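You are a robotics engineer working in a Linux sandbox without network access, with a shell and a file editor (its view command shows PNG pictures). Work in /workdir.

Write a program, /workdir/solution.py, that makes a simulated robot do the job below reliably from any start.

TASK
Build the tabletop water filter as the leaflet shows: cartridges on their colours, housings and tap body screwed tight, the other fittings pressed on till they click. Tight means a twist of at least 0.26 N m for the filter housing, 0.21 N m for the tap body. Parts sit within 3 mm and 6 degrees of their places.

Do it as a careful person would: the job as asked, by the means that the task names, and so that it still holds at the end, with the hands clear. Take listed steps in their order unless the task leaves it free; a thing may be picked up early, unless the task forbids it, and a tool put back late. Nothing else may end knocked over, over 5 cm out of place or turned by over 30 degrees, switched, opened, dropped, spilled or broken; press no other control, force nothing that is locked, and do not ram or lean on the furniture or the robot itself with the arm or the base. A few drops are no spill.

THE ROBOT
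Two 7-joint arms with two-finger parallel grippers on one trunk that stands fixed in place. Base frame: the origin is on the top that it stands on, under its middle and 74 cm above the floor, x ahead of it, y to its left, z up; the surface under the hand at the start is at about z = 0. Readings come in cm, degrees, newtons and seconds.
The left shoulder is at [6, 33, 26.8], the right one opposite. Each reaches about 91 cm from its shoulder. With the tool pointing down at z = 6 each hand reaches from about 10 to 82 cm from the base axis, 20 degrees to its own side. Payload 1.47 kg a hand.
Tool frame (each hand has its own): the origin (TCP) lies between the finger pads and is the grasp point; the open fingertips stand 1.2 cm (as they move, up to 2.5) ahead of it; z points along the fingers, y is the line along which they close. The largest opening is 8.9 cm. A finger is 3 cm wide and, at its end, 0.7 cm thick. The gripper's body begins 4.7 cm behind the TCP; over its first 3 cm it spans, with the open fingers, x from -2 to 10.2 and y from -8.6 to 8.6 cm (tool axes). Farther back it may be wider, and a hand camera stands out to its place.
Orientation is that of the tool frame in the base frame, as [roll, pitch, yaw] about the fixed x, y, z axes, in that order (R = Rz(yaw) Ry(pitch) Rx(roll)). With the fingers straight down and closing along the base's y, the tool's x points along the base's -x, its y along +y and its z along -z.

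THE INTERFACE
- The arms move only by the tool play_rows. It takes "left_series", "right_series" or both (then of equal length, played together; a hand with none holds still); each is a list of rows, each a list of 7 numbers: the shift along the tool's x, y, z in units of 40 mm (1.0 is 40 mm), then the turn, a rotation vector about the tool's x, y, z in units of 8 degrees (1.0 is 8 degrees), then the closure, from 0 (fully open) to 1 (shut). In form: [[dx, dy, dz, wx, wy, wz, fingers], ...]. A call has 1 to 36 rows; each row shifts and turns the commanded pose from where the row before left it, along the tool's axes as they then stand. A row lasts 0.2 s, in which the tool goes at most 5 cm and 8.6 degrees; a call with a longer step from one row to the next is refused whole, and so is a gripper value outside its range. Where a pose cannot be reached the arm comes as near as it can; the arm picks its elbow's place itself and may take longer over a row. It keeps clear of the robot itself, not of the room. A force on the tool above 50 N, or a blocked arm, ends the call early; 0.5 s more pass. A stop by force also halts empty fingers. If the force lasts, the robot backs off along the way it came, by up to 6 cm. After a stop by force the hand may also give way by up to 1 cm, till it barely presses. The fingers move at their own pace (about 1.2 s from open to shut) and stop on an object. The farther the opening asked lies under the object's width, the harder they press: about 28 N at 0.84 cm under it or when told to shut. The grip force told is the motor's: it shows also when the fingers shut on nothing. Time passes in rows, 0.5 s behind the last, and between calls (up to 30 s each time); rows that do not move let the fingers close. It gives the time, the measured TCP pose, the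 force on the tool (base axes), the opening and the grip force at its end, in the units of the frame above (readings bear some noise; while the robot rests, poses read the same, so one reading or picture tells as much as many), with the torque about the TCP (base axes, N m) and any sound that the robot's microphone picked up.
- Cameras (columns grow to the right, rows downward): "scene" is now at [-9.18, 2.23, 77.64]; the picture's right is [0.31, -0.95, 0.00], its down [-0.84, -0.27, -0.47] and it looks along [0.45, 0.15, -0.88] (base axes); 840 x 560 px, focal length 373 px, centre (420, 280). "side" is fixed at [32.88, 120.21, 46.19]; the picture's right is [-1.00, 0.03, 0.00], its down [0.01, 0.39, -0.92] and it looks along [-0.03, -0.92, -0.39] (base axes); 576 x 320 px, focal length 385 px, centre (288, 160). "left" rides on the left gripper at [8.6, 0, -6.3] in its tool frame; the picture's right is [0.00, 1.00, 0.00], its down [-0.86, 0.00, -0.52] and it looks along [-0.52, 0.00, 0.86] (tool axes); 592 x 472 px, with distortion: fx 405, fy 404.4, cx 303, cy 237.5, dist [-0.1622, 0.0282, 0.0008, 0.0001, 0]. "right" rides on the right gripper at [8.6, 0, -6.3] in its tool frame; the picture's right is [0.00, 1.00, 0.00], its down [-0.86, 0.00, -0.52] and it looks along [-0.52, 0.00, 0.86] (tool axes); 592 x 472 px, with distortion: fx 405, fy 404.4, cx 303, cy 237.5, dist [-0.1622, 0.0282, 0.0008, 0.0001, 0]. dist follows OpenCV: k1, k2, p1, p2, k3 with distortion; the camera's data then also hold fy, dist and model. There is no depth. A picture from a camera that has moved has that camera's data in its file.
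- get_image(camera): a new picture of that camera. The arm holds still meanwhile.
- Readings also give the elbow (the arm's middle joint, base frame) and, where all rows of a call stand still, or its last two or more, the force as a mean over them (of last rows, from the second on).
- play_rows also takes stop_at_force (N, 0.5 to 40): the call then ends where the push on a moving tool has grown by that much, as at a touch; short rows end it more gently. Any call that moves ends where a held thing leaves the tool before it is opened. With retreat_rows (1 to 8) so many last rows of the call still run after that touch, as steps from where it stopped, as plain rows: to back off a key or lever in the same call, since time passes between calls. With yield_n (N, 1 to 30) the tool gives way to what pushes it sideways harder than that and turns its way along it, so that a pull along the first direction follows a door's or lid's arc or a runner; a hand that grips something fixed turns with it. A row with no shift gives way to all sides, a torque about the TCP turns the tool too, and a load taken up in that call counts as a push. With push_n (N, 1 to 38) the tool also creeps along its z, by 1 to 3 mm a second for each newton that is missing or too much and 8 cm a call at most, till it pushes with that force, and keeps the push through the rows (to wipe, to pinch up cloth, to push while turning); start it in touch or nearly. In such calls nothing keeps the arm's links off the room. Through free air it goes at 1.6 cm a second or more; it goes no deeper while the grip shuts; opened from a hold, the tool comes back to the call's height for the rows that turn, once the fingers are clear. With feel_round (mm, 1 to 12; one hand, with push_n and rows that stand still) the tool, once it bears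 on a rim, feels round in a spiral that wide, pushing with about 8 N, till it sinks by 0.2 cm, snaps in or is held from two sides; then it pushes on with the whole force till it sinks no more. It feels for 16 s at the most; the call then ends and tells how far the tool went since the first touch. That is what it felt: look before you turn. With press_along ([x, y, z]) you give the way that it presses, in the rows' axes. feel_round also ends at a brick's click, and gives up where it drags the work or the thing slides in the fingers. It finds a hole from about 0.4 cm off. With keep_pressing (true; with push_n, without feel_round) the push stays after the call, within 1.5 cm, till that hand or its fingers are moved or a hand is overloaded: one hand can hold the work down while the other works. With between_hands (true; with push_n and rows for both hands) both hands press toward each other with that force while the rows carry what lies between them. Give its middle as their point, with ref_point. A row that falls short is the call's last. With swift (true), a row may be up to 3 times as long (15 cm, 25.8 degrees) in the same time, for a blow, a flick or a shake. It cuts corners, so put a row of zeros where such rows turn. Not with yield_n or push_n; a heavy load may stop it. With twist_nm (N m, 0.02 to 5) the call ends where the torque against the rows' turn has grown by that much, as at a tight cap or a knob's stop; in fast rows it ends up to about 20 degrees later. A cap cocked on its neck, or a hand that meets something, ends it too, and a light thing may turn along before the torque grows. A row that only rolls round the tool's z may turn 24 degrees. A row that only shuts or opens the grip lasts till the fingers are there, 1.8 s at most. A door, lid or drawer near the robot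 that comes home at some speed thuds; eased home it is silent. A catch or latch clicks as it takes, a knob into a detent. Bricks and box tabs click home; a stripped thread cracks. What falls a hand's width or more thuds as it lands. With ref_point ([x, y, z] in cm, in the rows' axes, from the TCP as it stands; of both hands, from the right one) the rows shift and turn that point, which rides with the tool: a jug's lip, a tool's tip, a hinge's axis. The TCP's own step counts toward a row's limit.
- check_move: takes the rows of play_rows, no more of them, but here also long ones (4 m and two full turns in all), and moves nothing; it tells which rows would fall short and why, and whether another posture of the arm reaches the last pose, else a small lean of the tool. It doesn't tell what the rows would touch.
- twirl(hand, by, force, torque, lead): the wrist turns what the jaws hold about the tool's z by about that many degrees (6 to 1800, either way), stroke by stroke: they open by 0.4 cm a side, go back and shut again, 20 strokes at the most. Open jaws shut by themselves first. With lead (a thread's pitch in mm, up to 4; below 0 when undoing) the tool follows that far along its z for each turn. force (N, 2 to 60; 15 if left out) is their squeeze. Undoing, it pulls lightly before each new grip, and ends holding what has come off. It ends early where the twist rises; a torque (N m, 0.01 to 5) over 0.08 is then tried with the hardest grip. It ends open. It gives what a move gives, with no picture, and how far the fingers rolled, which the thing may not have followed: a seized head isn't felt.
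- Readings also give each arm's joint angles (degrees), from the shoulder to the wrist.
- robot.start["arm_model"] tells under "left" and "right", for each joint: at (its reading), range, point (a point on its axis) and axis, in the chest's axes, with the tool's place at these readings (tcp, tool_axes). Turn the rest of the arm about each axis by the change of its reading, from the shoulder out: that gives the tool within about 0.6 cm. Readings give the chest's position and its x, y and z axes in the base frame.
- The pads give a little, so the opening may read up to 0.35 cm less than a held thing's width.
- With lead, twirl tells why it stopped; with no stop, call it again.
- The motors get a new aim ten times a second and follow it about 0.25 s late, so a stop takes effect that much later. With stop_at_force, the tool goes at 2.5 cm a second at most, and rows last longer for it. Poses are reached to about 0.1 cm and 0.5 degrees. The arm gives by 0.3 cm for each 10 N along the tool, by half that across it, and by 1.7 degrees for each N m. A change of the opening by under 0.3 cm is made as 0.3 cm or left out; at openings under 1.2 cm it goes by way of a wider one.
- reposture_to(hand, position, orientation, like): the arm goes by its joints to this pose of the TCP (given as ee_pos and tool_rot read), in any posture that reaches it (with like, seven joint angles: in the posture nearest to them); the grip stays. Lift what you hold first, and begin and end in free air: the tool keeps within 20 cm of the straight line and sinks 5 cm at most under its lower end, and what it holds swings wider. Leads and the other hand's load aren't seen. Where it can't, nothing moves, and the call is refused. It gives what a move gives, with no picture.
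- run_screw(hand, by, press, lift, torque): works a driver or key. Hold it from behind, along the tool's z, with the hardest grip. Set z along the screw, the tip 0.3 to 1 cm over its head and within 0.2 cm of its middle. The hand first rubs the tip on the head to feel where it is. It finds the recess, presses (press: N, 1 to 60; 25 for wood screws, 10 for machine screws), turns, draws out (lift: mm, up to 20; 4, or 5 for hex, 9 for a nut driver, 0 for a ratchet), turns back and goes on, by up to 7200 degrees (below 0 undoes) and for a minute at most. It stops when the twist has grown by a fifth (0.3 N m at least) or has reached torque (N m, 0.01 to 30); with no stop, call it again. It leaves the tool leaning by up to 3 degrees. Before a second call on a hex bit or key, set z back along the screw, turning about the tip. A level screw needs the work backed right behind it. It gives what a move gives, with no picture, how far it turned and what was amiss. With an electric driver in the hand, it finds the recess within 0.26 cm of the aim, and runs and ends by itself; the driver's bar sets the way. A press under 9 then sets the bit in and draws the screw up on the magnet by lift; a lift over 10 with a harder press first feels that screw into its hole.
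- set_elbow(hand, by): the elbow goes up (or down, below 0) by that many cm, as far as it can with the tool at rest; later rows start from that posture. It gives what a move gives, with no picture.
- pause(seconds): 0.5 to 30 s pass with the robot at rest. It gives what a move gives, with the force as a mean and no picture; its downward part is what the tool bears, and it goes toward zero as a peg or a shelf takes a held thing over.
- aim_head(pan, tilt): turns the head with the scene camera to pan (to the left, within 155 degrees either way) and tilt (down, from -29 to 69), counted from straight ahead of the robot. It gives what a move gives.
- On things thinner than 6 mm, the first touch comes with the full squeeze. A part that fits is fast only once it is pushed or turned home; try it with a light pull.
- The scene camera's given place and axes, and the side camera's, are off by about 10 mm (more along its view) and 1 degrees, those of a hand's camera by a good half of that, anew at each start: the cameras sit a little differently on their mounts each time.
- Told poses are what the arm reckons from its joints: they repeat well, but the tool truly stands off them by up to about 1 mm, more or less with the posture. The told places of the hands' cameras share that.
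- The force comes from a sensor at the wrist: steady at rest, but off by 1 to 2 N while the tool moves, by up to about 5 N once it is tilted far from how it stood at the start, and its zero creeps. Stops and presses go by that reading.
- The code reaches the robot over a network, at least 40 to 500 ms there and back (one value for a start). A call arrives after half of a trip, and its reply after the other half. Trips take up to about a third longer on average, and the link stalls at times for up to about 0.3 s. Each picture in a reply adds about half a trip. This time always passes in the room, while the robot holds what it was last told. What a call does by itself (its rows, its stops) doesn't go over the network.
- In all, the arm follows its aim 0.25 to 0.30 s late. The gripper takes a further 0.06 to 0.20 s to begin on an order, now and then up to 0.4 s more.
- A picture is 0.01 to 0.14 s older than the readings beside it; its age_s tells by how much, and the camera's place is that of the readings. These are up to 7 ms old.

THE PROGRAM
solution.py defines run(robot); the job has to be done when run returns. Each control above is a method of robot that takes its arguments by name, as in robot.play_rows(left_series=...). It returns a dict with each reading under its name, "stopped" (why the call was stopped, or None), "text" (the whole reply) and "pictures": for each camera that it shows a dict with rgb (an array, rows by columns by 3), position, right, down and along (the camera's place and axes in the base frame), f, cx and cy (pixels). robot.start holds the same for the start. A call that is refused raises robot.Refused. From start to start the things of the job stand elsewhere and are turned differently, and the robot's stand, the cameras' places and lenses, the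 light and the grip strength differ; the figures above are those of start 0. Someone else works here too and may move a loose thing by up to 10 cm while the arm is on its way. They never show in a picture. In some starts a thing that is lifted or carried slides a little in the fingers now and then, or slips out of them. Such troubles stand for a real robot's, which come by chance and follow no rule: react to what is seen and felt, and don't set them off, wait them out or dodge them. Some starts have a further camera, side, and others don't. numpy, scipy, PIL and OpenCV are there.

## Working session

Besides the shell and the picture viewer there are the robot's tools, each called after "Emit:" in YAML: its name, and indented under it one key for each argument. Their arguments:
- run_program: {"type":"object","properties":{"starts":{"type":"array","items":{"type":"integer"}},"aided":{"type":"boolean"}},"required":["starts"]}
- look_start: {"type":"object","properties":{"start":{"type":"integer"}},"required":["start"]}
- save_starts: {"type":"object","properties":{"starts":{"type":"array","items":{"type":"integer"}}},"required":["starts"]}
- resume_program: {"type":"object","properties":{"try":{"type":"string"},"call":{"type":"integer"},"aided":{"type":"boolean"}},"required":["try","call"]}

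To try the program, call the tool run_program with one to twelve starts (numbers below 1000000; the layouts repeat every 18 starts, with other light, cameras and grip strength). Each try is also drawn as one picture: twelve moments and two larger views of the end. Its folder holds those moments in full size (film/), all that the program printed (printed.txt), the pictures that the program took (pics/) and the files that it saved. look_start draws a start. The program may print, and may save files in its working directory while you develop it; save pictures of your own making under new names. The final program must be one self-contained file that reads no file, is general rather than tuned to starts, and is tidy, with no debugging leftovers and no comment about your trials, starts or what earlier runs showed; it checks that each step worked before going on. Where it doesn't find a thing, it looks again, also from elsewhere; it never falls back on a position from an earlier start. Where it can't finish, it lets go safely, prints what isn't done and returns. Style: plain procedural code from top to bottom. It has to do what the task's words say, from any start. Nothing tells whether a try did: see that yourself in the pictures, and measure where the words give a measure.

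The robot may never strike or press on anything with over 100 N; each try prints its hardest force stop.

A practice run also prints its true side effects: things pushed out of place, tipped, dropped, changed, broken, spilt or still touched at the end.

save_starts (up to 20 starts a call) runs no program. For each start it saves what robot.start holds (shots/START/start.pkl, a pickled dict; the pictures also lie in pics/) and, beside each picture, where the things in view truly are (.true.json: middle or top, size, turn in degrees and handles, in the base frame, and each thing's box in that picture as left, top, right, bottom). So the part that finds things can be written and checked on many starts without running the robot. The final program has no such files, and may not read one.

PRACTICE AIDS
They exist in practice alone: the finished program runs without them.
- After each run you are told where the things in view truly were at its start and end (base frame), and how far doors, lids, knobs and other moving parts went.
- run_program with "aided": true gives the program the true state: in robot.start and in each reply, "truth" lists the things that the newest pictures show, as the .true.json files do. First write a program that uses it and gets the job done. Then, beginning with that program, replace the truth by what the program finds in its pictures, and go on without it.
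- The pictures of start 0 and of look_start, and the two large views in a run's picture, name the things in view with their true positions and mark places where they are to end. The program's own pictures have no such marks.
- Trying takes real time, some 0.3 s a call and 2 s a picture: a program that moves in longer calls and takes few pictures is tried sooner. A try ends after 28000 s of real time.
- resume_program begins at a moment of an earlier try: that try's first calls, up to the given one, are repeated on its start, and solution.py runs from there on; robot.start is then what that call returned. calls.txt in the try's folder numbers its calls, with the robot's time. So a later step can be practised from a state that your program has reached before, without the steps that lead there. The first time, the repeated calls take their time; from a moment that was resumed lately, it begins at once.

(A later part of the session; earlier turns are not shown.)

```bash
cd /workdir && cat src/50_see.py src/60_find.py
```

```text
# ---------------------------------------------------------------- seeing

WIDTH, HEIGHT = 720, 560  # of a picture without its distortion
MOUNT = np.array([[0, -0.8558, -0.5173, 8.62], [1, 0, 0, 0], [0, -0.5173, 0.8558, -6.35], [0, 0, 0, 1]])

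COLOURS = {  # hue, saturation, its spread along and across, brightness, its spread as a logarithm
    "red": (1, 0.62, 0.16, 0.06, 0.50, 0.6), "orange": (24, 0.80, 0.10, 0.05, 0.58, 0.6),
    "yellow": (43, 0.78, 0.14, 0.06, 0.52, 0.7), "green": (141, 0.54, 0.14, 0.07, 0.35, 0.8),
    "blue": (220, 0.65, 0.14, 0.06, 0.42, 0.8), "pink": (-21, 0.44, 0.09, 0.05, 0.52, 0.6),
    "wood": (31, 0.46, 0.10, 0.04, 0.48, 0.5), "tray": (214, 0.14, 0.045, 0.035, 0.32, 0.4),
    "black": (20, 0.05, 0.14, 0.10, 0.12, 0.55), "grey": (20, 0.01, 0.06, 0.04, 0.33, 0.35),
    "white": (30, 0.04, 0.08, 0.05, 0.74, 0.28)}
CONTRAST = {"black": -1, "hole": -1, "finger": -1, "white": 1, "rim": 1}  # darker or lighter than what is beside it


def colour_shares(pixels):
    """For pixels (..., 3), the chance of each of COLOURS (..., 11)."""
    red, green, blue = np.moveaxis(np.asarray(pixels, np.float32), -1, 0)[..., None]
    value = np.maximum(np.maximum(red, green), blue) + 3
    a, b = (red - (green + blue) / 2) / value, (green - blue) * 0.866 / value
    stretch = (value - 3 - np.minimum(np.minimum(red, green), blue)) / value / (np.hypot(a, b) + 1e-6)
    a, b = a * stretch, b * stretch
    hue, saturation, along, across, light, spread = np.array(list(COLOURS.values()), np.float32).T
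    cos, sin = np.cos(np.radians(hue)), np.sin(np.radians(hue))
    miss = (((a * cos + b * sin - saturation) / along) ** 2 + ((b * cos - a * sin) / across) ** 2
            + ((np.log(value / 255) - np.log(light)) / spread) ** 2)
    chance = (1 + miss / 8) ** -4
    return chance / (chance.sum(axis=-1, keepdims=True) + 0.02)


def make_view(hand, picture):
    lens = np.array([[picture["f"], 0, picture["cx"]], [0, picture["fy"], picture["cy"]], [0, 0, 1]])
    pinhole = np.array([[picture["f"], 0, WIDTH / 2], [0, picture["f"], HEIGHT / 2], [0, 0, 1]])
    x, y = cv2.initUndistortRectifyMap(lens, np.array(picture["dist"]), None, pinhole, (WIDTH, HEIGHT), cv2.CV_32FC1)
    rows, columns = picture["rgb"].shape[:2]
    image = cv2.GaussianBlur(cv2.remap(picture["rgb"], x, y, cv2.INTER_CUBIC, borderMode=cv2.BORDER_REPLICATE), (0, 0), 0.6)
    eye = shift(*picture["position"])
    eye[:3, :3] = Rotation.from_matrix(np.array([picture["right"], picture["down"], picture["along"]]).T).as_matrix()
    return {"hand": hand, "told": eye @ inverse(MOUNT), "read": read_pose(hand), "opening": opening(hand),
            "focal": picture["f"], "image": image, "filled": (x > 3) & (x < columns - 4) & (y > 3) & (y < rows - 4)}


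def look(hand):
    view = make_view(hand, S["robot"].get_image(camera=hand)["pictures"][hand])
    S["views"] = S["views"][-19:] + [view]
    S["fine"][hand] = tool_of(view)
    return view


def tool_of(view):
    """The tool's pose at a picture: the camera's told place is finer than the reading, but has a steady bias."""
    bias = S[view["hand"]]["bias"]
    pose = bias @ view["told"]
    pose[:3, 3] = view["told"][:3, 3] + bias[:3, 3]
    return pose


def camera(view):
    return tool_of(view) @ S[view["hand"]]["mount"]


def before(view, pose):
    """The pose in the camera's own frame."""
    return inverse(camera(view)) @ pose


def project(view, seen, points):
    """The pixels of a thing's points, given the thing's pose in the camera's frame."""
    points = carry(seen, points)
    return points[..., :2] / np.maximum(points[..., 2:], 0.5) * view["focal"] + (WIDTH / 2, HEIGHT / 2)


def on_level(view, pixels, height):
    """Where the pixels' rays meet a level plane."""
    eye = camera(view)
    rays = np.c_[(pixels - (WIDTH / 2, HEIGHT / 2)) / view["focal"], np.ones(len(pixels))] @ eye[:3, :3].T
    return eye[:3, 3] + rays * ((height - eye[2, 3]) / np.minimum(rays[:, 2:], -1e-3))


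def pick(image, pixels):
    spots = np.round(pixels).astype(int)
    return image[np.clip(spots[..., 1], 0, image.shape[0] - 1), np.clip(spots[..., 0], 0, image.shape[1] - 1)]


def middle(form, pose):
    return carry(pose, form["middle"])


def in_sight(view, form, pose):
    seen = before(view, pose)
    depth = middle(form, seen)[2]
    off = np.abs(project(view, seen, form["middle"]) - (WIDTH / 2, HEIGHT / 2)) - (WIDTH / 2, HEIGHT / 2)
    return depth > 2 and off.max() < form["radius"] * view["focal"] / depth


def paint(mask, view, form, seen, value):
    pixels = np.clip(project(view, seen, form["points"]), -3000, 3000).astype(np.int32)
    for first, last in form["spans"]:
        cv2.fillConvexPoly(mask, cv2.convexHull(pixels[first:last]), value)


def open_part(view, hiders=(), fingers=True):
    """The pixels that show neither the fingers nor any of the hiders (shape, pose)."""
    hidden = np.zeros((HEIGHT, WIDTH), np.uint8)
    if fingers:
        paint(hidden, view, finger_shape(view["opening"]), inverse(S[view["hand"]]["mount"]), 1)
        hidden = cv2.dilate(hidden, np.ones((S[view["hand"]]["finger margin"],) * 2, np.uint8))
    for form, pose in hiders:
        if in_sight(view, form, pose):
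            paint(hidden, view, form, before(view, pose), 1)
    return view["filled"] & (cv2.dilate(hidden, np.ones((5, 5), np.uint8)) == 0)


def outline(view, form, seen, most=300):
    """Points on a shape's visible edges, their outward normals in the picture and the colours inside of them."""
    pixels = np.clip(project(view, seen, form["points"]), -3000, 3000).astype(np.float32)
    eye, start, run = inverse(seen)[:3, 3], form["cores"][:, 0], form["cores"][:, 1] - form["cores"][:, 0]
    part = np.clip(((eye - start) * run).sum(axis=1) / ((run ** 2).sum(axis=1) + 1e-9), 0.002, 0.998)
    distance = np.linalg.norm(start + part[:, None] * run - eye, axis=1)
    labels, sides = np.zeros((HEIGHT, WIDTH), np.uint8), []
    for k in np.argsort(-distance):
        first, last = form["spans"][k]
        hull = cv2.convexHull(pixels[first:last], returnPoints=False).ravel() + first
        cv2.fillConvexPoly(labels, (pixels[hull] * 16).astype(np.int32), int(k + 1), shift=4)
        sides.append((hull, np.append(hull[1:], hull[0]), np.full(len(hull), k)))
    tail, head, solid = np.hstack(sides)
    step = pixels[head] - pixels[tail]
    length = np.linalg.norm(step, axis=1) + 1e-6
    total = np.cumsum(length)
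    along = np.arange(0, total[-1], max(1.5, total[-1] / 12 / most))
    side = np.searchsorted(total, along)
    part = (1 - (total[side] - along) / length[side])[:, None]
    normals = step[side, ::-1] * (1, -1) / length[side, None]
    spots, solid = pixels[tail[side]] + part * step[side], solid[side]
    colours = np.array([""] + form["colours"])
    inner, outer = pick(labels, spots - 1.4 * normals), pick(labels, spots + 1.8 * normals)
    keep = np.flatnonzero((inner == solid + 1) & (colours[inner] != colours[outer]) & (colours[inner] != "deck")
                          & (np.r_[np.inf, distance][outer] > distance[solid]) & pick(view["filled"], spots))
    keep = keep[np.linspace(0, len(keep) - 1, min(most, len(keep))).astype(int)]
    points = form["points"][tail[side]] * (1 - part) + form["points"][head[side]] * part
    return points[keep], normals[keep], colours[inner[keep]]


def edges(view, spots, normals, colours, reach):
    """Along each normal: where edges lie and how well each suits the colour inside of it."""
    steps = np.arange(-reach - 2, reach + 2.5)
    lines = (spots[:, None] + steps[:, None] * normals[:, None]).astype(np.float32)
    beside = (normals[:, None, ::-1] * (0.8, -0.8)).astype(np.float32)
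    samples = sum(cv2.remap(view["image"], lines + k * beside, None, cv2.INTER_LINEAR).astype(np.float32)
                  for k in (-1, 1)) * (0.5 / S[view["hand"]]["white"])
    slope = np.linalg.norm(samples[:, 2:] - samples[:, :-2], axis=2)
    left, peak, right = slope[:, :-2], slope[:, 1:-1], slope[:, 2:]
    offsets = steps[2:-2] + np.clip(0.5 * (left - right) / np.minimum(left - 2 * peak + right, -1e-6), -0.5, 0.5)
    light = samples.mean(axis=2)
    sharp = (peak / (light[:, 2:-2] + 30) / 0.16) ** 2
    contrast = np.array([CONTRAST.get(colour, 0) for colour in colours])[:, None]
    suits = np.where(contrast * (light[:, :-4] - light[:, 4:]) < 0, 0.1, 1.0)
    for k, colour in enumerate(list(COLOURS)[:6]):
        rows = colours == colour
        if rows.any():
            share = colour_shares(samples[rows])[..., k]
            suits[rows] = np.clip(0.25 + 2 * (share[:, :-4] - share[:, 4:]), 0.1, 1)
    return offsets, ((peak >= left) & (peak > right)) * suits * sharp / (1 + sharp)


def align(items, slack, reaches):
    """Finds the changes that lay shapes on the pictures' edges.

    An item is (view, mask, shape, a function from the changes to the shape's pose in the camera's frame).
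    Returns the changes, their spread, and for each item how many points were seen and how many lie on an edge.
    """
    change, stiffness = np.zeros(len(slack)), np.diag(np.asarray(slack, float) ** -2)
    spread, tally = np.array(slack, float), np.zeros((len(items), 2))
    for reach in reaches:
        found = []
        for k, (view, mask, form, seen) in enumerate(items):
            points, normals, colours = outline(view, form, seen(change), 500 if form["radius"] > 10 else 250)
            spots = project(view, seen(change), points)
            keep = pick(mask, spots)
            if keep.sum() > 5:
                points, normals, spots = points[keep], normals[keep], spots[keep]
                moves = [((project(view, seen(change + 1e-3 * step), points) - spots) * normals).sum(axis=1) / 1e-3
                         for step in np.eye(len(slack))]
                found.append((np.array(moves).T, *edges(view, spots, normals, colours[keep], reach), np.full(len(spots), k)))
        if not found:
            break
        moves, offsets, strengths, owner = (np.concatenate(column) for column in zip(*found))
        step = np.zeros(len(slack))
        for blur in np.geomspace(reach * 0.6, max(0.7, reach * 0.2), 7):
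            pull = strengths * np.exp(-0.5 * ((offsets - (moves @ step)[:, None]) / blur) ** 2)
            total = pull.sum(axis=1)
            weighted = moves.T * (total / (total + 0.2) / blur ** 2 / 8)
            aim = (pull * offsets).sum(axis=1) / (total + 1e-9)
            step = np.linalg.solve(weighted @ moves + stiffness, weighted @ aim - stiffness @ change)
        change = change + step
        spread = np.sqrt(np.diag(np.linalg.inv(weighted @ moves + stiffness)))
        support = (strengths * np.exp(-0.5 * (offsets - (moves @ step)[:, None]) ** 2 / 1.2 ** 2)).max(axis=1)
        tally = np.array([np.bincount(owner, weights, len(items)) for weights in (None, support)]).T
    return change, spread, tally


def refine(sights, form, pose, axes, slack, reaches=(8, 4, 2)):
    """Fits one thing to the (view, mask) sights; slack is its freedom along and about the given axes.

    Returns the pose, the share of its outline that lies on edges, and the spread of the result.
    """
    def changed(change):
        return nudged(axes, change) @ inverse(axes) @ pose

    items = [(view, mask, form, lambda change, back=inverse(camera(view)): back @ changed(change)) for view, mask in sights]
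    change, spread, tally = align(items, slack, reaches)
    return changed(change), tally[:, 1].sum() / (tally[:, 0].sum() + 15), spread


def calibrate(hand, views, base):
    """Finds how the camera sits on the hand, and its colour cast, from pictures of the fingers and of the base."""
    def mount(change):
        return nudged(np.eye(4), change[:6] + start) @ MOUNT

    S[hand]["bias"] = nudged(np.eye(4), np.median(
        [np.r_[view["read"][:3, 3] - view["told"][:3, 3], turn_vector(view["read"] @ inverse(view["told"]))]
         for view in views], axis=0))
    fingers = [(view, view["filled"], finger_shape(view["opening"]), lambda change: inverse(mount(change)))
               for view in views[-4:]]
    bases = [(view, open_part(view), SHAPES["base"],
              lambda change, pose=tool_of(view): inverse(pose @ mount(change)) @ nudged(base, change[6:]))
             for view in views if in_sight(view, SHAPES["base"], base)]
    plain = {**views[-1], "image": np.max([view["image"] for view in views], axis=0)}  # the fingers alone stay dark
    guesses = []
    for offset in product((-0.6, 0, 0.6), (-0.6, 0, 0.6), (-1, 0, 1)):
        start = np.r_[MOUNT[:3, :3] @ offset, 0, 0, 0]
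        change, _, tally = align([(plain, *fingers[-1][1:])], [1] * 3 + [0.01] * 3, (30, 15, 8, 4))
        guesses.append((tally[0, 1] / (tally[0, 0] + 15), start + change))
    start = max(guesses, key=lambda guess: guess[0])[1]
    change = align(bases + fingers, [0.3, 0.3, 0.3, 1, 1, 0.01, 0.8, 0.8, 0.05, 0.05, 0.05, 3], (22, 14, 10, 8, 6))[0]
    start, base = start + change[:6], nudged(base, change[6:])
    change, _, tally = align(bases + fingers, [0.3, 0.3, 0.3, 1, 1, 0.6, 0.3, 0.3, 0.05, 0.05, 0.05, 1], (6, 4, 4, 2, 2))
    S[hand]["mount"], S[hand]["finger margin"], base = mount(change), 9, nudged(base, change[6:])
    deck = np.array([(x, -2.0, TOP) for x in range(-15, 5)])
    pixels = np.vstack([pick(view["image"], project(view, before(view, base), deck)) for view in views[-3:]]) + 1.0
    S[hand]["white"] = np.median(pixels / pixels[:, 1:2], axis=0).astype(np.float32)
    return base, tally[:len(bases), 1].sum() / (tally[:len(bases), 0].sum() + 15)

# ---------------------------------------------------------------- finding things

def resting(kind, tilt, spin=0):
    """A thing's rest on the ground, spun about its own axis and then tipped over toward +x."""
    pose = turn((0, 1, 0), tilt) @ turn(UP, spin)
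    return shift(*-middle(SHAPES[kind], pose)[:2], -lowest(kind, pose)) @ pose


def lowest(kind, pose):
    return carry(pose, SHAPES[kind]["points"])[:, 2].min()


STANDING, LYING, ELBOW_LYING = [(0, 0)], [(90, 0)], [(90, 6), (90, 174)]
LOOKS = {  # a telling colour, where on the thing it is, the size of that patch, and the rests as tilt and spin
    "base": ("green", (*SOCKETS["green"], TOP), 1.2, STANDING),
    "housing": ("blue", (0, 0, 9), 1.5, STANDING + LYING),
    "green cartridge": ("green", (0, 0, 8.6), 1.0, STANDING + LYING),
    "yellow cartridge": ("yellow", (0, 0, 8.6), 1.0, STANDING + LYING),
    "mineral cartridge": ("pink", (0, 0, 7.4), 0.8, STANDING + LYING),
    "ring": ("red", (0, 0, 0.2), 2.1, STANDING),
    "red elbow": ("red", (0, 0, 2), 0.7, STANDING + ELBOW_LYING),
    "orange elbow": ("orange", (0, 0, 2), 0.7, STANDING + ELBOW_LYING),
    "flow knob": ("blue", (0, 0, 1.8), 0.8, STANDING),
    "gauge": ("white", (0, 0, 3.4), 1.0, STANDING),
    "drip grid": ("black", (0, 0, 1.2), 1.5, STANDING),
    "black cartridge": ("black", (0, 0, 7), 1.2, STANDING + LYING),
    "tap washer": ("black", (0, 0, 0.5), 1.0, STANDING),
    "tap body": ("yellow", (0, 0, 5.7), 0.4, STANDING + LYING),
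    "drip well": ("grey", (0, 0, 1.0), 2.0, STANDING),
    "spout": ("black", (6.7, 0, 5.6), 0.5, [(93, 91), (93, -91)]),
}
FALLEN = {  # the same for further rests that a fall may leave
    "housing": ("blue", (0, 0, 0.7), 1.5, [(180, 0)]),
    "mineral cartridge": ("pink", (0, 0, 1), 0.8, [(180, 0)]),
    "flow knob": ("blue", (0, 0, 1.1), 0.8, LYING + [(180, 0)]),
    "gauge": ("yellow", (0, 0, 0.8), 0.5, LYING + [(58, 0), (180, 0)]),
}
GROUNDS = {"ring": 1.0, "tap washer": 1.0, "base": 0.0}  # first guesses of the height at which things rest
FLAT = {"base", "ring tray", "peg tray"}  # other things stand on these
ROUND = {"housing", "green cartridge", "yellow cartridge", "black cartridge", "mineral cartridge", "ring",
         "flow knob", "gauge", "tap washer", "tap body"}


def upright(pose):
    return pose[2, 2] > 0.9


def share_map(view, colour):
    """The chance of a colour all over the picture, at half its size."""
    if "shares" not in view:
        small = cv2.resize(view["image"], (WIDTH // 2, HEIGHT // 2), interpolation=cv2.INTER_AREA)
        small = np.minimum(small / S[view["hand"]]["white"], 255).astype(int) // 4
        codes, where = np.unique(small @ (4096, 64, 1), return_inverse=True)
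        table = colour_shares(np.stack([codes // 4096, codes // 64 % 64, codes % 64], axis=1) * 4 + 2)
        view["shares"] = (table * 255).astype(np.uint8), where.reshape(small.shape[:2]).astype(np.uint16)
    table, where = view["shares"]
    return table[where, list(COLOURS).index(colour)] / np.float32(255)


def hiders(view, kind, pose, things):
    """Those of the things that are nearer to the camera than this one."""
    eye = camera(view)[:3, 3]
    distance = np.linalg.norm(middle(SHAPES[kind], pose) - eye)
    return [(SHAPES[thing["kind"]], thing["pose"]) for thing in things if thing["kind"] not in FLAT
            and (kind in FLAT or np.linalg.norm(middle(SHAPES[thing["kind"]], thing["pose"]) - eye) < distance)]


def edge_maps(view, low, high):
    """For a window of the picture: the strength of its edges in eight directions."""
    window = view["image"][low[1]:high[1], low[0]:high[0]].astype(np.float32)
    dx, dy = (cv2.Sobel(window, -1, *order, scale=0.25) for order in ((1, 0), (0, 1)))
    xx, xy, yy = ((a * b).sum(axis=2) for a, b in ((dx, dx), (dx, dy), (dy, dy)))
    sharp = (xx + yy) / ((window.mean(axis=2) + 30) * 0.16) ** 2
    strength = sharp / (1 + sharp)
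    return np.array([cv2.dilate(strength * ((c * c * xx + 2 * c * s * xy + s * s * yy) / (xx + yy + 1e-3)) ** 6, None)
                     for c, s, _ in map(heading, np.arange(8) * 22.5)], np.float32)


def slide(view, mask, form, poses, reach):
    """Slides each pose's outline over the picture by up to reach pixels; returns the best score and pose of each."""
    outlines = []
    for pose in poses:
        points, normals, colours = outline(view, form, before(view, pose), 110)
        outlines.append((project(view, before(view, pose), points), normals, colours))
    every = np.vstack([spots for spots, _, _ in outlines])
    if len(every) < 20:
        return []
    low, high = (every.min(axis=0) - reach - 6).astype(int), (every.max(axis=0) + reach + 7).astype(int)
    inner_low, inner_high = np.maximum(low, 0), np.minimum(high, (WIDTH, HEIGHT))
    window = np.s_[inner_low[1]:inner_high[1], inner_low[0]:inner_high[0]]
    border = [(inner_low[k] - low[k], high[k] - inner_high[k]) for k in (1, 0)]
    strengths = np.pad(edge_maps(view, inner_low, inner_high) * mask[window], [(0, 0)] + border)
    shown = np.pad(mask[window], border).ravel()
    names = [colour for colour in set(form["colours"]) if colour in COLOURS]
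    shares = np.array([np.pad(cv2.resize(share_map(view, colour), (WIDTH, HEIGHT))[window], border) for colour in names]
                      + [np.full(strengths.shape[1:], 0.4, np.float32)]).ravel()
    stride, size, wide = max(2, int(reach / 14)), shown.size, strengths.shape[2]
    moves = np.stack(np.meshgrid(*[np.arange(-int(reach), int(reach) + 1, stride)] * 2), axis=-1).reshape(-1, 2)
    results = []
    for pose, (spots, normals, colours) in zip(poses, outlines):
        on, inside = ((np.round(spots - low - k * normals).astype(int) @ (1, wide))[:, None] + moves @ (1, wide) for k in (0, 2))
        direction = np.round(np.arctan2(normals[:, 1], normals[:, 0]) * 8 / np.pi).astype(int) % 8
        layer = np.array([names.index(colour) if colour in names else len(names) for colour in colours], int)
        suits = np.minimum(0.15 + 1.5 * shares[inside + size * layer[:, None]], 1)
        scores = (strengths.ravel()[on + size * direction[:, None]] * suits).sum(axis=0) / (
            0.7 * shown[on].sum(axis=0) + 0.3 * len(spots) + 5)
        centre = middle(form, pose)
        pixel = project(view, before(view, pose), form["middle"]) + moves[scores.argmax()]
        results.append((scores.max(), shift(*(on_level(view, pixel[None], centre[2])[0] - centre)) @ pose))
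    return results


def settle(kind, pose, views, others, reaches=(6, 3, 2), rise=0.5, lean=0.3):
    """Fits a resting thing to all views that show it; returns its pose, the fit's quality and its spread."""
    form = SHAPES[kind]
    sights = [(view, open_part(view, hiders(view, kind, pose, others))) for view in views if in_sight(view, form, pose)]
    return refine(sights, form, pose, shift(*middle(form, pose)), [1, 1, rise, lean, lean, 10], reaches)


def best_variant(kind, pose, views, others, reaches=(6, 3, 2), rise=0.5, lean=0.3):
    """Fits a thing, also in those poses that are easily mistaken for this one; returns the best quality and pose."""
    variants, centre = [pose], shift(*middle(SHAPES[kind], pose))
    if kind == "drip grid" or kind in ROUND and not upright(pose):
        variants.append(centre @ turn(UP, 180) @ inverse(centre) @ pose)
    if kind.endswith("elbow") and not upright(pose):
        variants += [pose @ turn(UP, roll) for roll in (-25, 25)]
    if kind == "drip grid":
        variants += [variant @ shift(slot, 0, 0) for variant in variants for slot in (-0.67, 0.67)]
    fits = [settle(kind, variant, views, others, reaches, rise, lean) for variant in variants]
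    pose, quality, _ = max(fits, key=lambda fit: fit[1])
    return quality, pose


def patches(colour, size, view, mask):
    """Where the picture shows patches of a colour of about that size: (strength, pixel) pairs."""
    blur = size * view["focal"] / 2 / (camera(view)[2, 3] * 1.1)
    share = cv2.GaussianBlur(share_map(view, colour) * mask[::2, ::2], (0, 0), blur)
    span = 2 * int(blur) + 3
    rows, columns = np.nonzero((share >= cv2.dilate(share, np.ones((span, span), np.uint8))) & (share > 0.025))
    return [(share[row, column], np.array([column, row]) * 2.0) for row, column in zip(rows, columns)]


def search(kind, looks, views, others, count=1, deck=False):
    """Looks for things of a kind that are not among the others, with deck also on the base: (quality, pose) pairs."""
    form, (colour, key, size, rests) = SHAPES[kind], looks
    known = [(SHAPES["marks" if deck and thing["kind"] == "base" else thing["kind"]], thing["pose"])
             for thing in others if thing["kind"] not in TRAYS]
    leads = []
    for view in views:
        for strength, pixel in patches(colour, size, view, open_part(view, known)):
            if any(on_ground(S["table"], on_level(view, pixel[None], height)[0]) for height in (1, key[2])):
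                leads.append((strength / (1 + np.linalg.norm(pixel - (WIDTH / 2, HEIGHT / 2)) / 600), view, pixel))
    found = []
    for _, view, pixel in sorted(leads, key=lambda lead: -lead[0])[:14 * count * (1 + deck)]:
        sure = [{"kind": kind, "pose": pose} for quality, pose in found if quality > 0.55]
        if len(sure) >= count:
            break
        if not pick(open_part(view, [(form, thing["pose"]) for thing in sure], False), pixel):
            continue
        results = []
        for (tilt, spin), ground in product(rests, [GROUNDS.get(kind, 0.25), DECK][:1 + deck]):
            step = 360 if kind in ROUND and tilt % 180 == 0 else 6 if kind == "base" else 12
            poses = [placed(0, 0, ground, yaw) @ resting(kind, tilt, spin) for yaw in range(0, 360, step)]
            spot = on_level(view, pixel[None], carry(poses[0], np.array(key))[2])[0]
            if ground < DECK or DECK in supports(kind, spot):
                poses = [shift(*(spot - carry(pose, np.array(key)))) @ pose for pose in poses]
                reach = (1.2 + 1.2 * size) * view["focal"] / np.linalg.norm(spot - camera(view)[:3, 3])
                mask = open_part(view, hiders(view, kind, poses[0], others + sure))
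                results += sorted(slide(view, mask, form, poses, reach), key=lambda result: -result[0])[:2]
        for score, pose in sorted(results, key=lambda result: -result[0])[:3]:
            if score > 0.22:
                pose = settle(kind, pose, [view], others + sure, (5, 3), 0.01)[0]
                quality, pose = best_variant(kind, pose, views, others + sure, lean=6 if deck else 0.3)
                if on_ground(S["table"], middle(form, pose)):
                    found.append((quality, pose))
        found = best_apart(form, found)
    return found[:count]


def best_apart(form, found):
    """The finds from best to worst, without those that overlap a better one."""
    kept = []
    for quality, pose in sorted(found, key=lambda find: -find[0]):
        if all(np.linalg.norm(middle(form, pose) - middle(form, other)) > 4.5 for _, other in kept):
            kept.append((quality, pose))
    return kept
```

```bash
cd /workdir && cat src/65_room.py src/70_plan.py
```

```text
# ---------------------------------------------------------------- the room

GROUND = np.stack([*np.meshgrid(*(MAP_CORNER[k] + CELL * (np.arange(0, MAP_SHAPE[k], 2) + 1) for k in (0, 1)), indexing="ij"),
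                   np.zeros((MAP_SHAPE[0] // 2, MAP_SHAPE[1] // 2))], axis=-1)  # the table's plane, every half cm
TRAYS = ("ring tray", "peg tray")
FEET = ((0, 0), (6, 33), (6, -33))


def ground_share(views, colour):
    """For each spot of GROUND: the chance that one of the views shows this colour there."""
    share = np.zeros(GROUND.shape[:2], np.float32)
    for view in views:
        seen = before(view, np.eye(4))
        pixels = project(view, seen, GROUND)
        shown = pick(open_part(view), pixels) & (carry(seen, GROUND)[..., 2] > 5)
        share = np.maximum(share, shown * pick(share_map(view, colour), pixels / 2))
    return share


def best_match(values, inside, around, allowed):
    """The spot of GROUND, and its score, where values are high within one pattern and low within the other."""
    score = cv2.filter2D(values, -1, (inside / inside.sum() - around / around.sum()).astype(np.float32))
    score[~allowed] = -1
    return score.max(), GROUND[np.unravel_index(score.argmax(), score.shape)]


def learn_room(views, base):
    """Finds the table, the leaflet and the trays."""
    wood, grey = ground_share(views, "wood"), ground_share(views, "tray")
    x, y = GROUND[..., 0], GROUND[..., 1]
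    _, labels, stats, _ = cv2.connectedComponentsWithStats(
        cv2.morphologyEx((wood > 0.7).astype(np.uint8), cv2.MORPH_OPEN, np.ones((5, 5), np.uint8)))
    top = labels == 1 + stats[1:, cv2.CC_STAT_AREA].argmax()
    rows, columns = np.flatnonzero(top.sum(axis=1) > 100), np.flatnonzero(top.sum(axis=0) > 40)
    near, far, right, left = x[rows[0], 0], x[rows[-1], 0], y[0, columns[0]], y[0, columns[-1]]
    table = (x > near) & (x < far) & (y > right) & (y < left)

    u, v = np.meshgrid(np.arange(-25, 25.1, 0.5), np.arange(-25, 25.1, 0.5), indexing="ij")
    foot = (u > 0) & (u < 16) & (np.abs(v) < 21)
    _, (front, centre, _) = best_match(1 - wood, foot, (u > -2) & (u < 16) & (np.abs(v) < 23) & ~foot, table & (x > 40))
    leaflet = (x > front - 0.3) & (np.abs(y - centre) < 21.4)
    heights = np.where(leaflet, np.clip(0.6 + 1.45 * (x - front), 0, 29), 0)
    heights[(y > left + 10) | (y < right - 10)] = 15
    heights[x > max(far, front + 19) + 2] = 200
    feet = np.min([np.hypot(x - a, y - b) for a, b in FEET], axis=0) < 6.5
    heights[feet] = 1.5
    S["furniture"] = cv2.resize(heights.astype(np.float32), MAP_SHAPE[::-1], interpolation=cv2.INTER_NEAREST)
    S["table"], S["bare"] = table & ~leaflet & ~feet, top & table

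    for kind, side in zip(TRAYS, (1, -1)):
        finds = []
        for yaw in range(-20, 21, 4):
            (cos, sin, _), allowed = heading(yaw), table & (side * (y - base[1, 3]) > 15)
            size = np.maximum(np.abs(cos * u + sin * v), np.abs(cos * v - sin * u))
            score, spot = best_match(grey - wood, size < 12.6, (size > 12.7) & (size < 14.5), allowed)
            finds.append((score, placed(*spot, yaw - 90)))
        pose = settle(kind, max(finds, key=lambda find: find[0])[1], views, [], (12, 8, 4, 2), 0.01, 0.01)[0]
        S["things"].append({"kind": kind, "pose": pose})


def on_ground(mask, point):
    row, column = cells(point)
    return mask[row // 2, column // 2]


def stamp(heights, form, pose):
    """Raises the height map to hold a thing."""
    points = carry(pose, form["points"])
    spots = ((points[:, 1::-1] - MAP_CORNER[::-1]) / CELL - 0.5)
    low = np.clip(spots.min(axis=0).astype(int) - 1, 0, None)
    window = heights[low[1]:int(spots[:, 1].max()) + 3, low[0]:int(spots[:, 0].max()) + 3]
    layers = []
    for first, last in form["spans"]:
        z = points[first:last, 2]
        levels = np.linspace(z.min(), z.max(), 2 if upright(pose) else 9)
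        layers += [(top, spots[first:last][z >= bottom] - low) for bottom, top in zip(levels, levels[1:])]
    patch = np.zeros(window.shape, np.float32)
    for top, corners in sorted(layers, key=lambda layer: layer[0]):
        cv2.fillConvexPoly(patch, cv2.convexHull(np.round(corners * 16).astype(np.int32)), float(top), shift=4)
    np.maximum(window, patch, out=window)


def height_map(things):
    heights = S["furniture"].copy()
    for thing in things:
        stamp(heights, SHAPES[thing["kind"]], thing["pose"])
    return heights


def map_room(things):
    """The height map of the room with these things in it, as it is and with wider and wider margins."""
    heights = height_map(things)
    wide = widened(heights, 2)
    return {"exact": heights, "tight": widened(heights, 0.25), "near": widened(heights, 0.5),
            "roomy": widened(heights, 1.0), "wide": wide, "widest": widened(wide, 3)}


def others_than(thing):
    return [other for other in S["things"] if other is not thing]


def supports(kind, point):
    """The heights at which a thing may rest above a point."""
    heights = [0.0]
    for thing in S["things"]:
        x, y, _ = np.abs(carry(inverse(thing["pose"]), point))
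        if thing["kind"] in TRAYS and max(x, y) < 12.6:
            heights = [0.5, 1.2] if kind in ("ring", "tap washer") else [0.5]
        if thing["kind"] == "base" and x < 16.5 and y < 7.5:
            return [DECK]
    return heights


def at_rest(kind, pose):
    """A fitted pose made level, and set down on what is under it, where it is nearly so."""
    centre = middle(SHAPES[kind], pose)
    if abs(pose[2, 2]) > np.cos(np.radians(4)):
        level = turn(UP, bearing(pose[:3, 0])) @ turn((1, 0, 0), 0 if upright(pose) else 180)
    elif abs(pose[2, 2]) < 0.07 and kind in ROUND:
        level = turn(UP, bearing(pose[:3, 2])) @ turn((0, 1, 0), 90)
    else:
        level = pose
    pose = shift(*(centre - middle(SHAPES[kind], level))) @ level
    sink = min((lowest(kind, pose) - height for height in supports(kind, centre)), key=abs)
    return raised(pose, -sink) if abs(sink) < 0.45 else pose

# ---------------------------------------------------------------- planning a move
# A way is a dict: hand, width of the hold, gap a side on the way in, grasp (the tool's pose in the thing's frame),
# goal (the thing's pose where it is let go) and final (whether that is its place in the filter).

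ALL_ROUND = range(0, 360, 10)
CARTRIDGE = [((0,), (0, 0), 3.8, (6.4, 7.4), (5.5, 7.0, 4.0))]
ELBOW = [((90, 270), (0, 0), 1.8, (1.0, 1.8), (1.5, 2.0)), ((0, 180), (0, -0.5), 2.8, (1.0,), (1.9, 2.3))]
HOLDS = {  # yaws of the tool, middle and width of the hold, heights of the fingertips from above and from the side
    "ring": [((0, 180), (0, 2.4), 0.8, (0.1,), ())],
    "yellow cartridge": CARTRIDGE, "black cartridge": CARTRIDGE, "green cartridge": CARTRIDGE,
    "housing": [((0,), (0, 0), 5.6, (7.0, 8.0), (6.0, 7.5, 4.5))],
    "drip well": [((0, 180), (0, 0), 5.6, (0.7,), ()), ((90, 270), (0, 0), 6.6, (0.7,), ())],
    "tap washer": [((0,), (0, 0), 3.8, (0.1,), ())],
    "mineral cartridge": [((0,), (0, 0), 3.2, (5.2, 6.2), (4.5, 6.0, 3.0))],
    "drip grid": [(range(0, 360, 15), (2.1, 0), 1.3, (1.5,), ())],
    "tap body": [((0,), (0, 0), 2.8, (2.9, 3.5), (2.5, 3.3))],
    "flow knob": [((0,), (0, 0), 2.8, (0.6, 1.1), (1.0,))],
    "gauge": [((0,), (0, 0), 4.0, (1.7, 2.2), (2.5, 2.0))],
    "orange elbow": ELBOW, "red elbow": ELBOW,
    "spout": [((0, 180), (0.7, 0), 1.2, (6.0,), ()), ((90, 270), (0, 0), 1.2, (), (4.0, 5.0))],
}
SCREWED = {"housing": 0.26, "tap body": 0.21}  # the least twist, in N m
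DROPPED = {"ring": 1.7, "tap washer": 0.65}  # how far above its place the fingertips have to stay
ENTRY = {"ring": 0, "yellow cartridge": 2.35, "black cartridge": 2.35, "green cartridge": 2.35, "housing": 0.9,
         "drip well": 0.5, "tap washer": 1.0, "drip grid": 1.45, "tap body": 0.95, "mineral cartridge": 1.3, "flow knob": 1.3,
         "gauge": 1.3, "orange elbow": 1.3, "red elbow": 1.3, "spout": 1.3}  # how far above its seat a thing may meet it
FROM_ABOVE, FROM_ASIDE = (0, 15, -15, 30, -30), (45, -45, 60, -60, 70, -70, 35, -35)  # tilts of the tool off a thing's axis
FROM_BELOW = (90, -90, 110, -110, 135, -135)
EMPTY = dict.fromkeys(("tight", "near", "roomy"), np.zeros(MAP_SHAPE, np.float32))


def grasps(kind, tilts):
    """The ways to hold a thing with the tool tilted off its axis; a lowered camera sees less well."""
    found = []
    for yaws, centre, width, tips, sides in HOLDS[kind]:
        for tilt in tilts:
            sin, cos = abs(np.sin(np.radians(tilt))), abs(np.cos(np.radians(tilt)))
            if abs(tilt) <= 30:
                places = [(rank + max(tilt / 5, -tilt / 2.5), 0.75 * (tilt != 0), tip + 1.5 * sin) for rank, tip in enumerate(tips)]
            else:
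                dips = (0.6, 0.45) if kind not in ROUND else (min(width / 2 - 0.35, 2.0), 0.8)
                places = [(rank + 3 * shallow, dip - 1.5 * cos, height)
                          for rank, height in enumerate(sides) for shallow, dip in enumerate(dips)]
            for cost, past, height in places:
                pose = pointing_down((np.sign(tilt) * past, 0, height), 0, tilt) @ shift(0, 0, -fingertip(width))
                found += [{"cost": cost, "width": width, "tips": height, "grasp": placed(*centre, 0, yaw) @ pose} for yaw in yaws]
    return found


def end_grasps(kind):
    """The ways to hold a short thing that lies on its side between its two ends."""
    length = SHAPES[kind]["points"][:, 2].max()
    across = shift(0, 0, length / 2) @ turn((1, 0, 0), 90)
    return [{"cost": 2 * abs(aside) - 3 * dip, "width": length,
             "grasp": turn(UP, spin) @ across @ turn(UP, flip) @ shift(aside, 0, dip - fingertip(length))}
            for spin, flip, dip, aside in product(spins(kind)[:1] if kind in ROUND else ALL_ROUND, (0, 180), (0.55, 0.2), (0, 0.5, -0.5, 1, -1))
            if length < 7]


def touches(hand, yaws):
    """The ways to set a hand's shut fingertips on a point."""
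    return [{"cost": abs(tilt) / 4, "hand": hand, "width": 0,
             "grasp": pointing_down((0, 0, 0), yaw, tilt) @ shift(1.5 * np.sign(tilt), 0, -fingertip(0))}
            for tilt in FROM_ABOVE for yaw in yaws]


def spins(kind):
    return ALL_ROUND if kind in ROUND else (0,)


def crowding(pose, width, gap, room, own):
    """A cost for how close the gripper comes to things as it opens by gap a side; None where it would touch one."""
    if lean(pose) > 76 or abs(pose[2, 1]) > 0.55:
        return None
    fingers, rest = (carry(pose, np.vstack(pair)) for pair in zip(gripper_points(width), gripper_points(width + 2 * gap)))
    if headroom(room["tight"], fingers) < 0.07 or min(headroom(room["near"], rest), headroom(own, rest)) < 0.3:
        return None
    return 2.0 * sum((headroom(room["near"], fingers) < 0, headroom(room["roomy"], fingers) < 0,
                      headroom(room["roomy"], rest) < 1))


def own_map(kind, pose):
    heights = np.zeros(MAP_SHAPE, np.float32)
    stamp(heights, SHAPES[kind], pose)
    return widened(heights, 0.5)


def parked_robot(hand):
    """Balls round the mast and the other arm at its park."""
    return np.vstack([MAST, standing_balls(OTHER[hand], S[OTHER[hand]]["parked"])])


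def reaches(hand, pose, width, room):
    """Whether the arm can hold the tool at the pose, clear of the robot and the room."""
    return is_clear(hand, posture(hand, pose), hand_points(width), parked_robot(hand), room)


def strain(hand, pose):
    """A cost for the wrist being very far from the shoulder or very near, for leaning, and for a wound-up roll."""
    *_, lean_x, lean_y, yaw = polar(hand, pose)
    reach = np.linalg.norm((pose[:3, 3] - 24 * pose[:3, 2] - S[hand]["points"][1])[:2])
    return (max(reach - 62, 0) / 3 + max(27 - reach, 0) / 1.5 + reach / 40
            + (yaw / 110) ** 2 + max(lean_y, 0) / 25 + abs(lean_x) / 30 + lean(pose) ** 2 / 1200)


def ways_to_take(kind, pose, holds, room, banned, own=None):
    """The ways in which a hand can take a thing with one of the holds, spun where it is round; the best first."""
    if time.process_time() > S["deadline"]:
        return
    own, ways, tried = own_map(kind, pose) if own is None else own, [], list(banned)
    for hold in holds:
        for spin in spins(kind):
            grasp = turn(UP, spin) @ hold["grasp"]
            at = pose @ grasp
            for rank, gap in enumerate((0.8, 0.5, 0.3)):
                cost = crowding(at, hold["width"], gap, room, own)
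                if cost is not None:
                    cost += hold["cost"] + 2 * rank + 8 * abs(at[2, 1])
                    ways += [{**hold, "hand": hand, "gap": gap, "spin": spin, "grasp": grasp,
                              "cost": cost + strain(hand, at) + 1.5 * (hand != S["busy"])}
                             for hand in ([hold["hand"]] if "hand" in hold else HANDS)]
                    break
    for way in sorted(ways, key=lambda way: way["cost"]):
        at = pose @ way["grasp"]
        if any(hand == way["hand"] and np.linalg.norm(at[:3, 3] - other[:3, 3]) < 1.2
               and np.linalg.norm(turn_vector(inverse(at) @ other)) < 22 for hand, other in tried):
            continue
        if all(reaches(way["hand"], raised(at, up), way["width"] + 2 * way["gap"], room) for up in (0, 5)):
            tried.append((way["hand"], at))
            yield way


def release_pose(kind, goal, way):
    """Where a thing is let go: above the goal if the fingertips need that to stay clear."""
    tips = carry(goal @ way["grasp"], gripper_points(way["width"])[0])[:, 2].min()
    floor = lowest(kind, goal) + (DROPPED.get(kind, 0.12) if way["final"] else 0.12)
    return raised(goal, max(floor - tips, 0))


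def ways_to_put(kind, goal, way, yaws, room):
    """The way, with each of the goal's yaws in which its hand can leave the thing there; the best first."""
    own, options = own_map(kind, goal), []
    stroke = 30 if way["final"] and kind in SCREWED else 0
    for yaw in yaws:
        pose = placed(*goal[:3, 3], yaw) @ shift(*-goal[:3, 3]) @ goal
        release = release_pose(kind, pose, way)
        costs = [crowding(release @ turn(UP, part) @ way["grasp"], way["width"], 0.3, room, own)
                 for part in range(-stroke, stroke + 1, 10)]
        if None not in costs:
            options.append((np.mean(costs) + strain(way["hand"], release @ way["grasp"]), yaw, pose, release))
    for cost, _, pose, release in sorted(options, key=lambda option: option[:2]):
        if all(reaches(way["hand"], release @ turn(UP, part) @ way["grasp"], way["width"], room) for part in {-stroke, stroke}):
            yield {**way, "goal": pose, "cost": way["cost"] + cost}


def endings(kind, pose, goal, room):
    """The holds, each with its hand, with which a thing can be put in its place. A lying spout cannot be stood up."""
    holds = []
    for hold in grasps(kind, (0,) if kind in SCREWED else FROM_ASIDE if kind == "spout" and not upright(pose) else FROM_ABOVE):
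        for hand in HANDS:
            ways = islice(ways_to_put(kind, goal, {**hold, "hand": hand, "final": True}, spins(kind), room), 4)
            holds += islice((way for way in ways if brings(kind, park_pose(hand), S[hand]["parked"], way, room)), 1)
    return holds


def free_spots(radius, hands, near, room):
    """Places with that much room on the bare table or in a tray, which the hands reach well; the best first."""
    heights = room["exact"][::2, ::2]
    on_table, in_tray = (cv2.distanceTransform(level.astype(np.uint8), cv2.DIST_L2, 5)[::3, ::3] / 2
                         for level in (S["bare"] & (heights < 0.1), S["table"] & (np.abs(heights - 0.5) < 0.05)))
    free, spots = on_table + in_tray, GROUND[::3, ::3] + (in_tray > 0)[..., None] * 0.5 * UP
    cost = (np.linalg.norm(spots - near, axis=2) / 15 + np.maximum(radius + 6 - free, 0)
            + np.maximum(np.abs(spots[..., 0] - 32) - 14, 0) / 2)
    for hand in HANDS:
        distance = np.linalg.norm((spots - S[hand]["points"][1])[..., :2], axis=2)
        cost += (1 if hand in hands else 0.2) * (np.maximum(distance - 56, 0) ** 2 / 25 + np.maximum(28 - distance, 0) / 2)
    cost[free < radius + 1.5] = np.inf
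    while cost.min() < 30:
        spot = spots[np.unravel_index(cost.argmin(), cost.shape)]
        above = [(hand, pointing_down(spot + 10 * UP, bearing(spot - S[hand]["points"][1]))) for hand in set(hands)]
        good = all(reaches(hand, pose, 4, room) for hand, pose in above)
        cost[np.linalg.norm(spots - spot, axis=2) < (8 if good else 4)] = np.inf
        if good:
            yield spot


def ways_aside(kind, rest, way, taker, near, room):
    """The way, with goals at free spots where the thing rests in the given pose for the taker's hand."""
    radius = np.linalg.norm(carry(rest, SHAPES[kind]["points"])[:, :2], axis=1).max()
    for spot in islice(free_spots(radius, (way["hand"], taker), near, room), 5):
        yield from islice(ways_to_put(kind, shift(*spot) @ rest, {**way, "final": False}, range(0, 360, 40), room), 4)


def hover_pose(kind, pose, way):
    """The tool's pose for a close look at a thing before it is gripped: with the fingertips clear above it."""
    top = carry(pose, SHAPES[kind]["points"])[:, 2].max()
    tips = carry(pose @ way["grasp"], gripper_points(way["width"])[0])[:, 2].min()
    return raised(pose @ way["grasp"], max(top + 1.5 - tips, 3.5))


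def hover_height(kind, way):
    """How far above its goal a thing is held for a look at both."""
    return 2.5 if not way["final"] else 11 if kind == "housing" else ENTRY[kind] + 2.2


def brings(kind, start, angles, way, room):
    """Whether the arm finds a way from the start, with the thing in its hand, to the hover over the goal."""
    load = hand_points(way["width"], carry(inverse(way["grasp"]), SHAPES[kind]["points"][::3]))
    end = raised(release_pose(kind, way["goal"], way) @ way["grasp"], hover_height(kind, way))
    return route(way["hand"], start, angles, end, load, room, parked_robot(way["hand"])) is not None


def has_route(kind, pose, way, room):
    """Whether the arm finds a way from its park to the thing, and with the thing to the goal."""
    hand, at, points = way["hand"], pose @ way["grasp"], hand_points(way["width"] + 2 * way["gap"])
    there = route(hand, park_pose(hand), S[hand]["parked"], hover_pose(kind, pose, way), points, room, parked_robot(hand))
    return there and brings(kind, at, solve(hand, there[-1], at, 12), way, room)


def standing_grasps(kind, tilts):
    """The holds with which a thing can be stood on the table."""
    return [{**hold, "cost": hold["cost"] + lean(hold["grasp"]) ** 2 / 1200} for hold in grasps(kind, tilts)
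            if crowding(shift(20, 0, 0.1) @ hold["grasp"], hold["width"], 0.3, EMPTY, EMPTY["near"]) is not None]


def next_move(kind, pose, ends, room, banned, depth):
    """A move after which depth more take the thing to its place with one of the endings; or None."""
    if depth == 0:
        ways = ({**way, "goal": way["goal"] @ turn(UP, -way["spin"])}
                for way in islice(ways_to_take(kind, pose, ends if upright(pose) or kind == "spout" else [], room, banned), 8))
        return next((way for way in ways if has_route(kind, pose, way, room)), None)
    choices, near = [], (middle(SHAPES[kind], pose) + ends[0]["goal"][:3, 3]) / 2 * (1, 1, 0)
    sides = [rest for rest in (LYING if kind in ROUND else LOOKS[kind][3]) if rest[0]]
    if sides and not upright(pose) and (depth > 1 or kind == "spout"):
        choices.append(([resting(kind, *side) @ turn(UP, spin) for side in sides for spin in spins(kind)],
                        grasps(kind, FROM_ASIDE + FROM_BELOW) + end_grasps(kind)))
    if kind != "spout":
        choices.append(([np.eye(4)], standing_grasps(kind, FROM_ABOVE if upright(pose) else FROM_ASIDE)))
    for rests, holds in choices:
        for way in islice(ways_to_take(kind, pose, holds, room, banned), 8):
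            taker = min(ends, key=lambda end: end["cost"] - 2 * (end["hand"] == way["hand"]))["hand"]
            moves = ways_aside(kind, min(rests, key=lambda rest: lean(rest @ way["grasp"])), way, taker, near, room)
            for move in islice((move for move in moves if next_move(kind, move["goal"], ends, room, [], depth - 1)), 2):
                if has_route(kind, pose, move, room):
                    return move
    return None


def plan(thing, goal, banned):
    """The next move of a thing: to its place if a hand can do that, or else to a free spot to be gripped anew."""
    kind, room = thing["kind"], map_room(others_than(thing))
    ends = {}
    for margin, depth, around in product(MARGINS[:2], range(3), PARKS):
        choose_park(around)
        S["margin"], S["deadline"] = margin, time.process_time() + 10 + 15 * depth
        if (margin, around) not in ends:
            ends[margin, around] = endings(kind, thing["pose"], goal, room)
        way = ends[margin, around] and next_move(kind, thing["pose"], ends[margin, around], room, banned, depth)
        if way:
            return way
    raise Trouble("no hand finds a way to move it")
```

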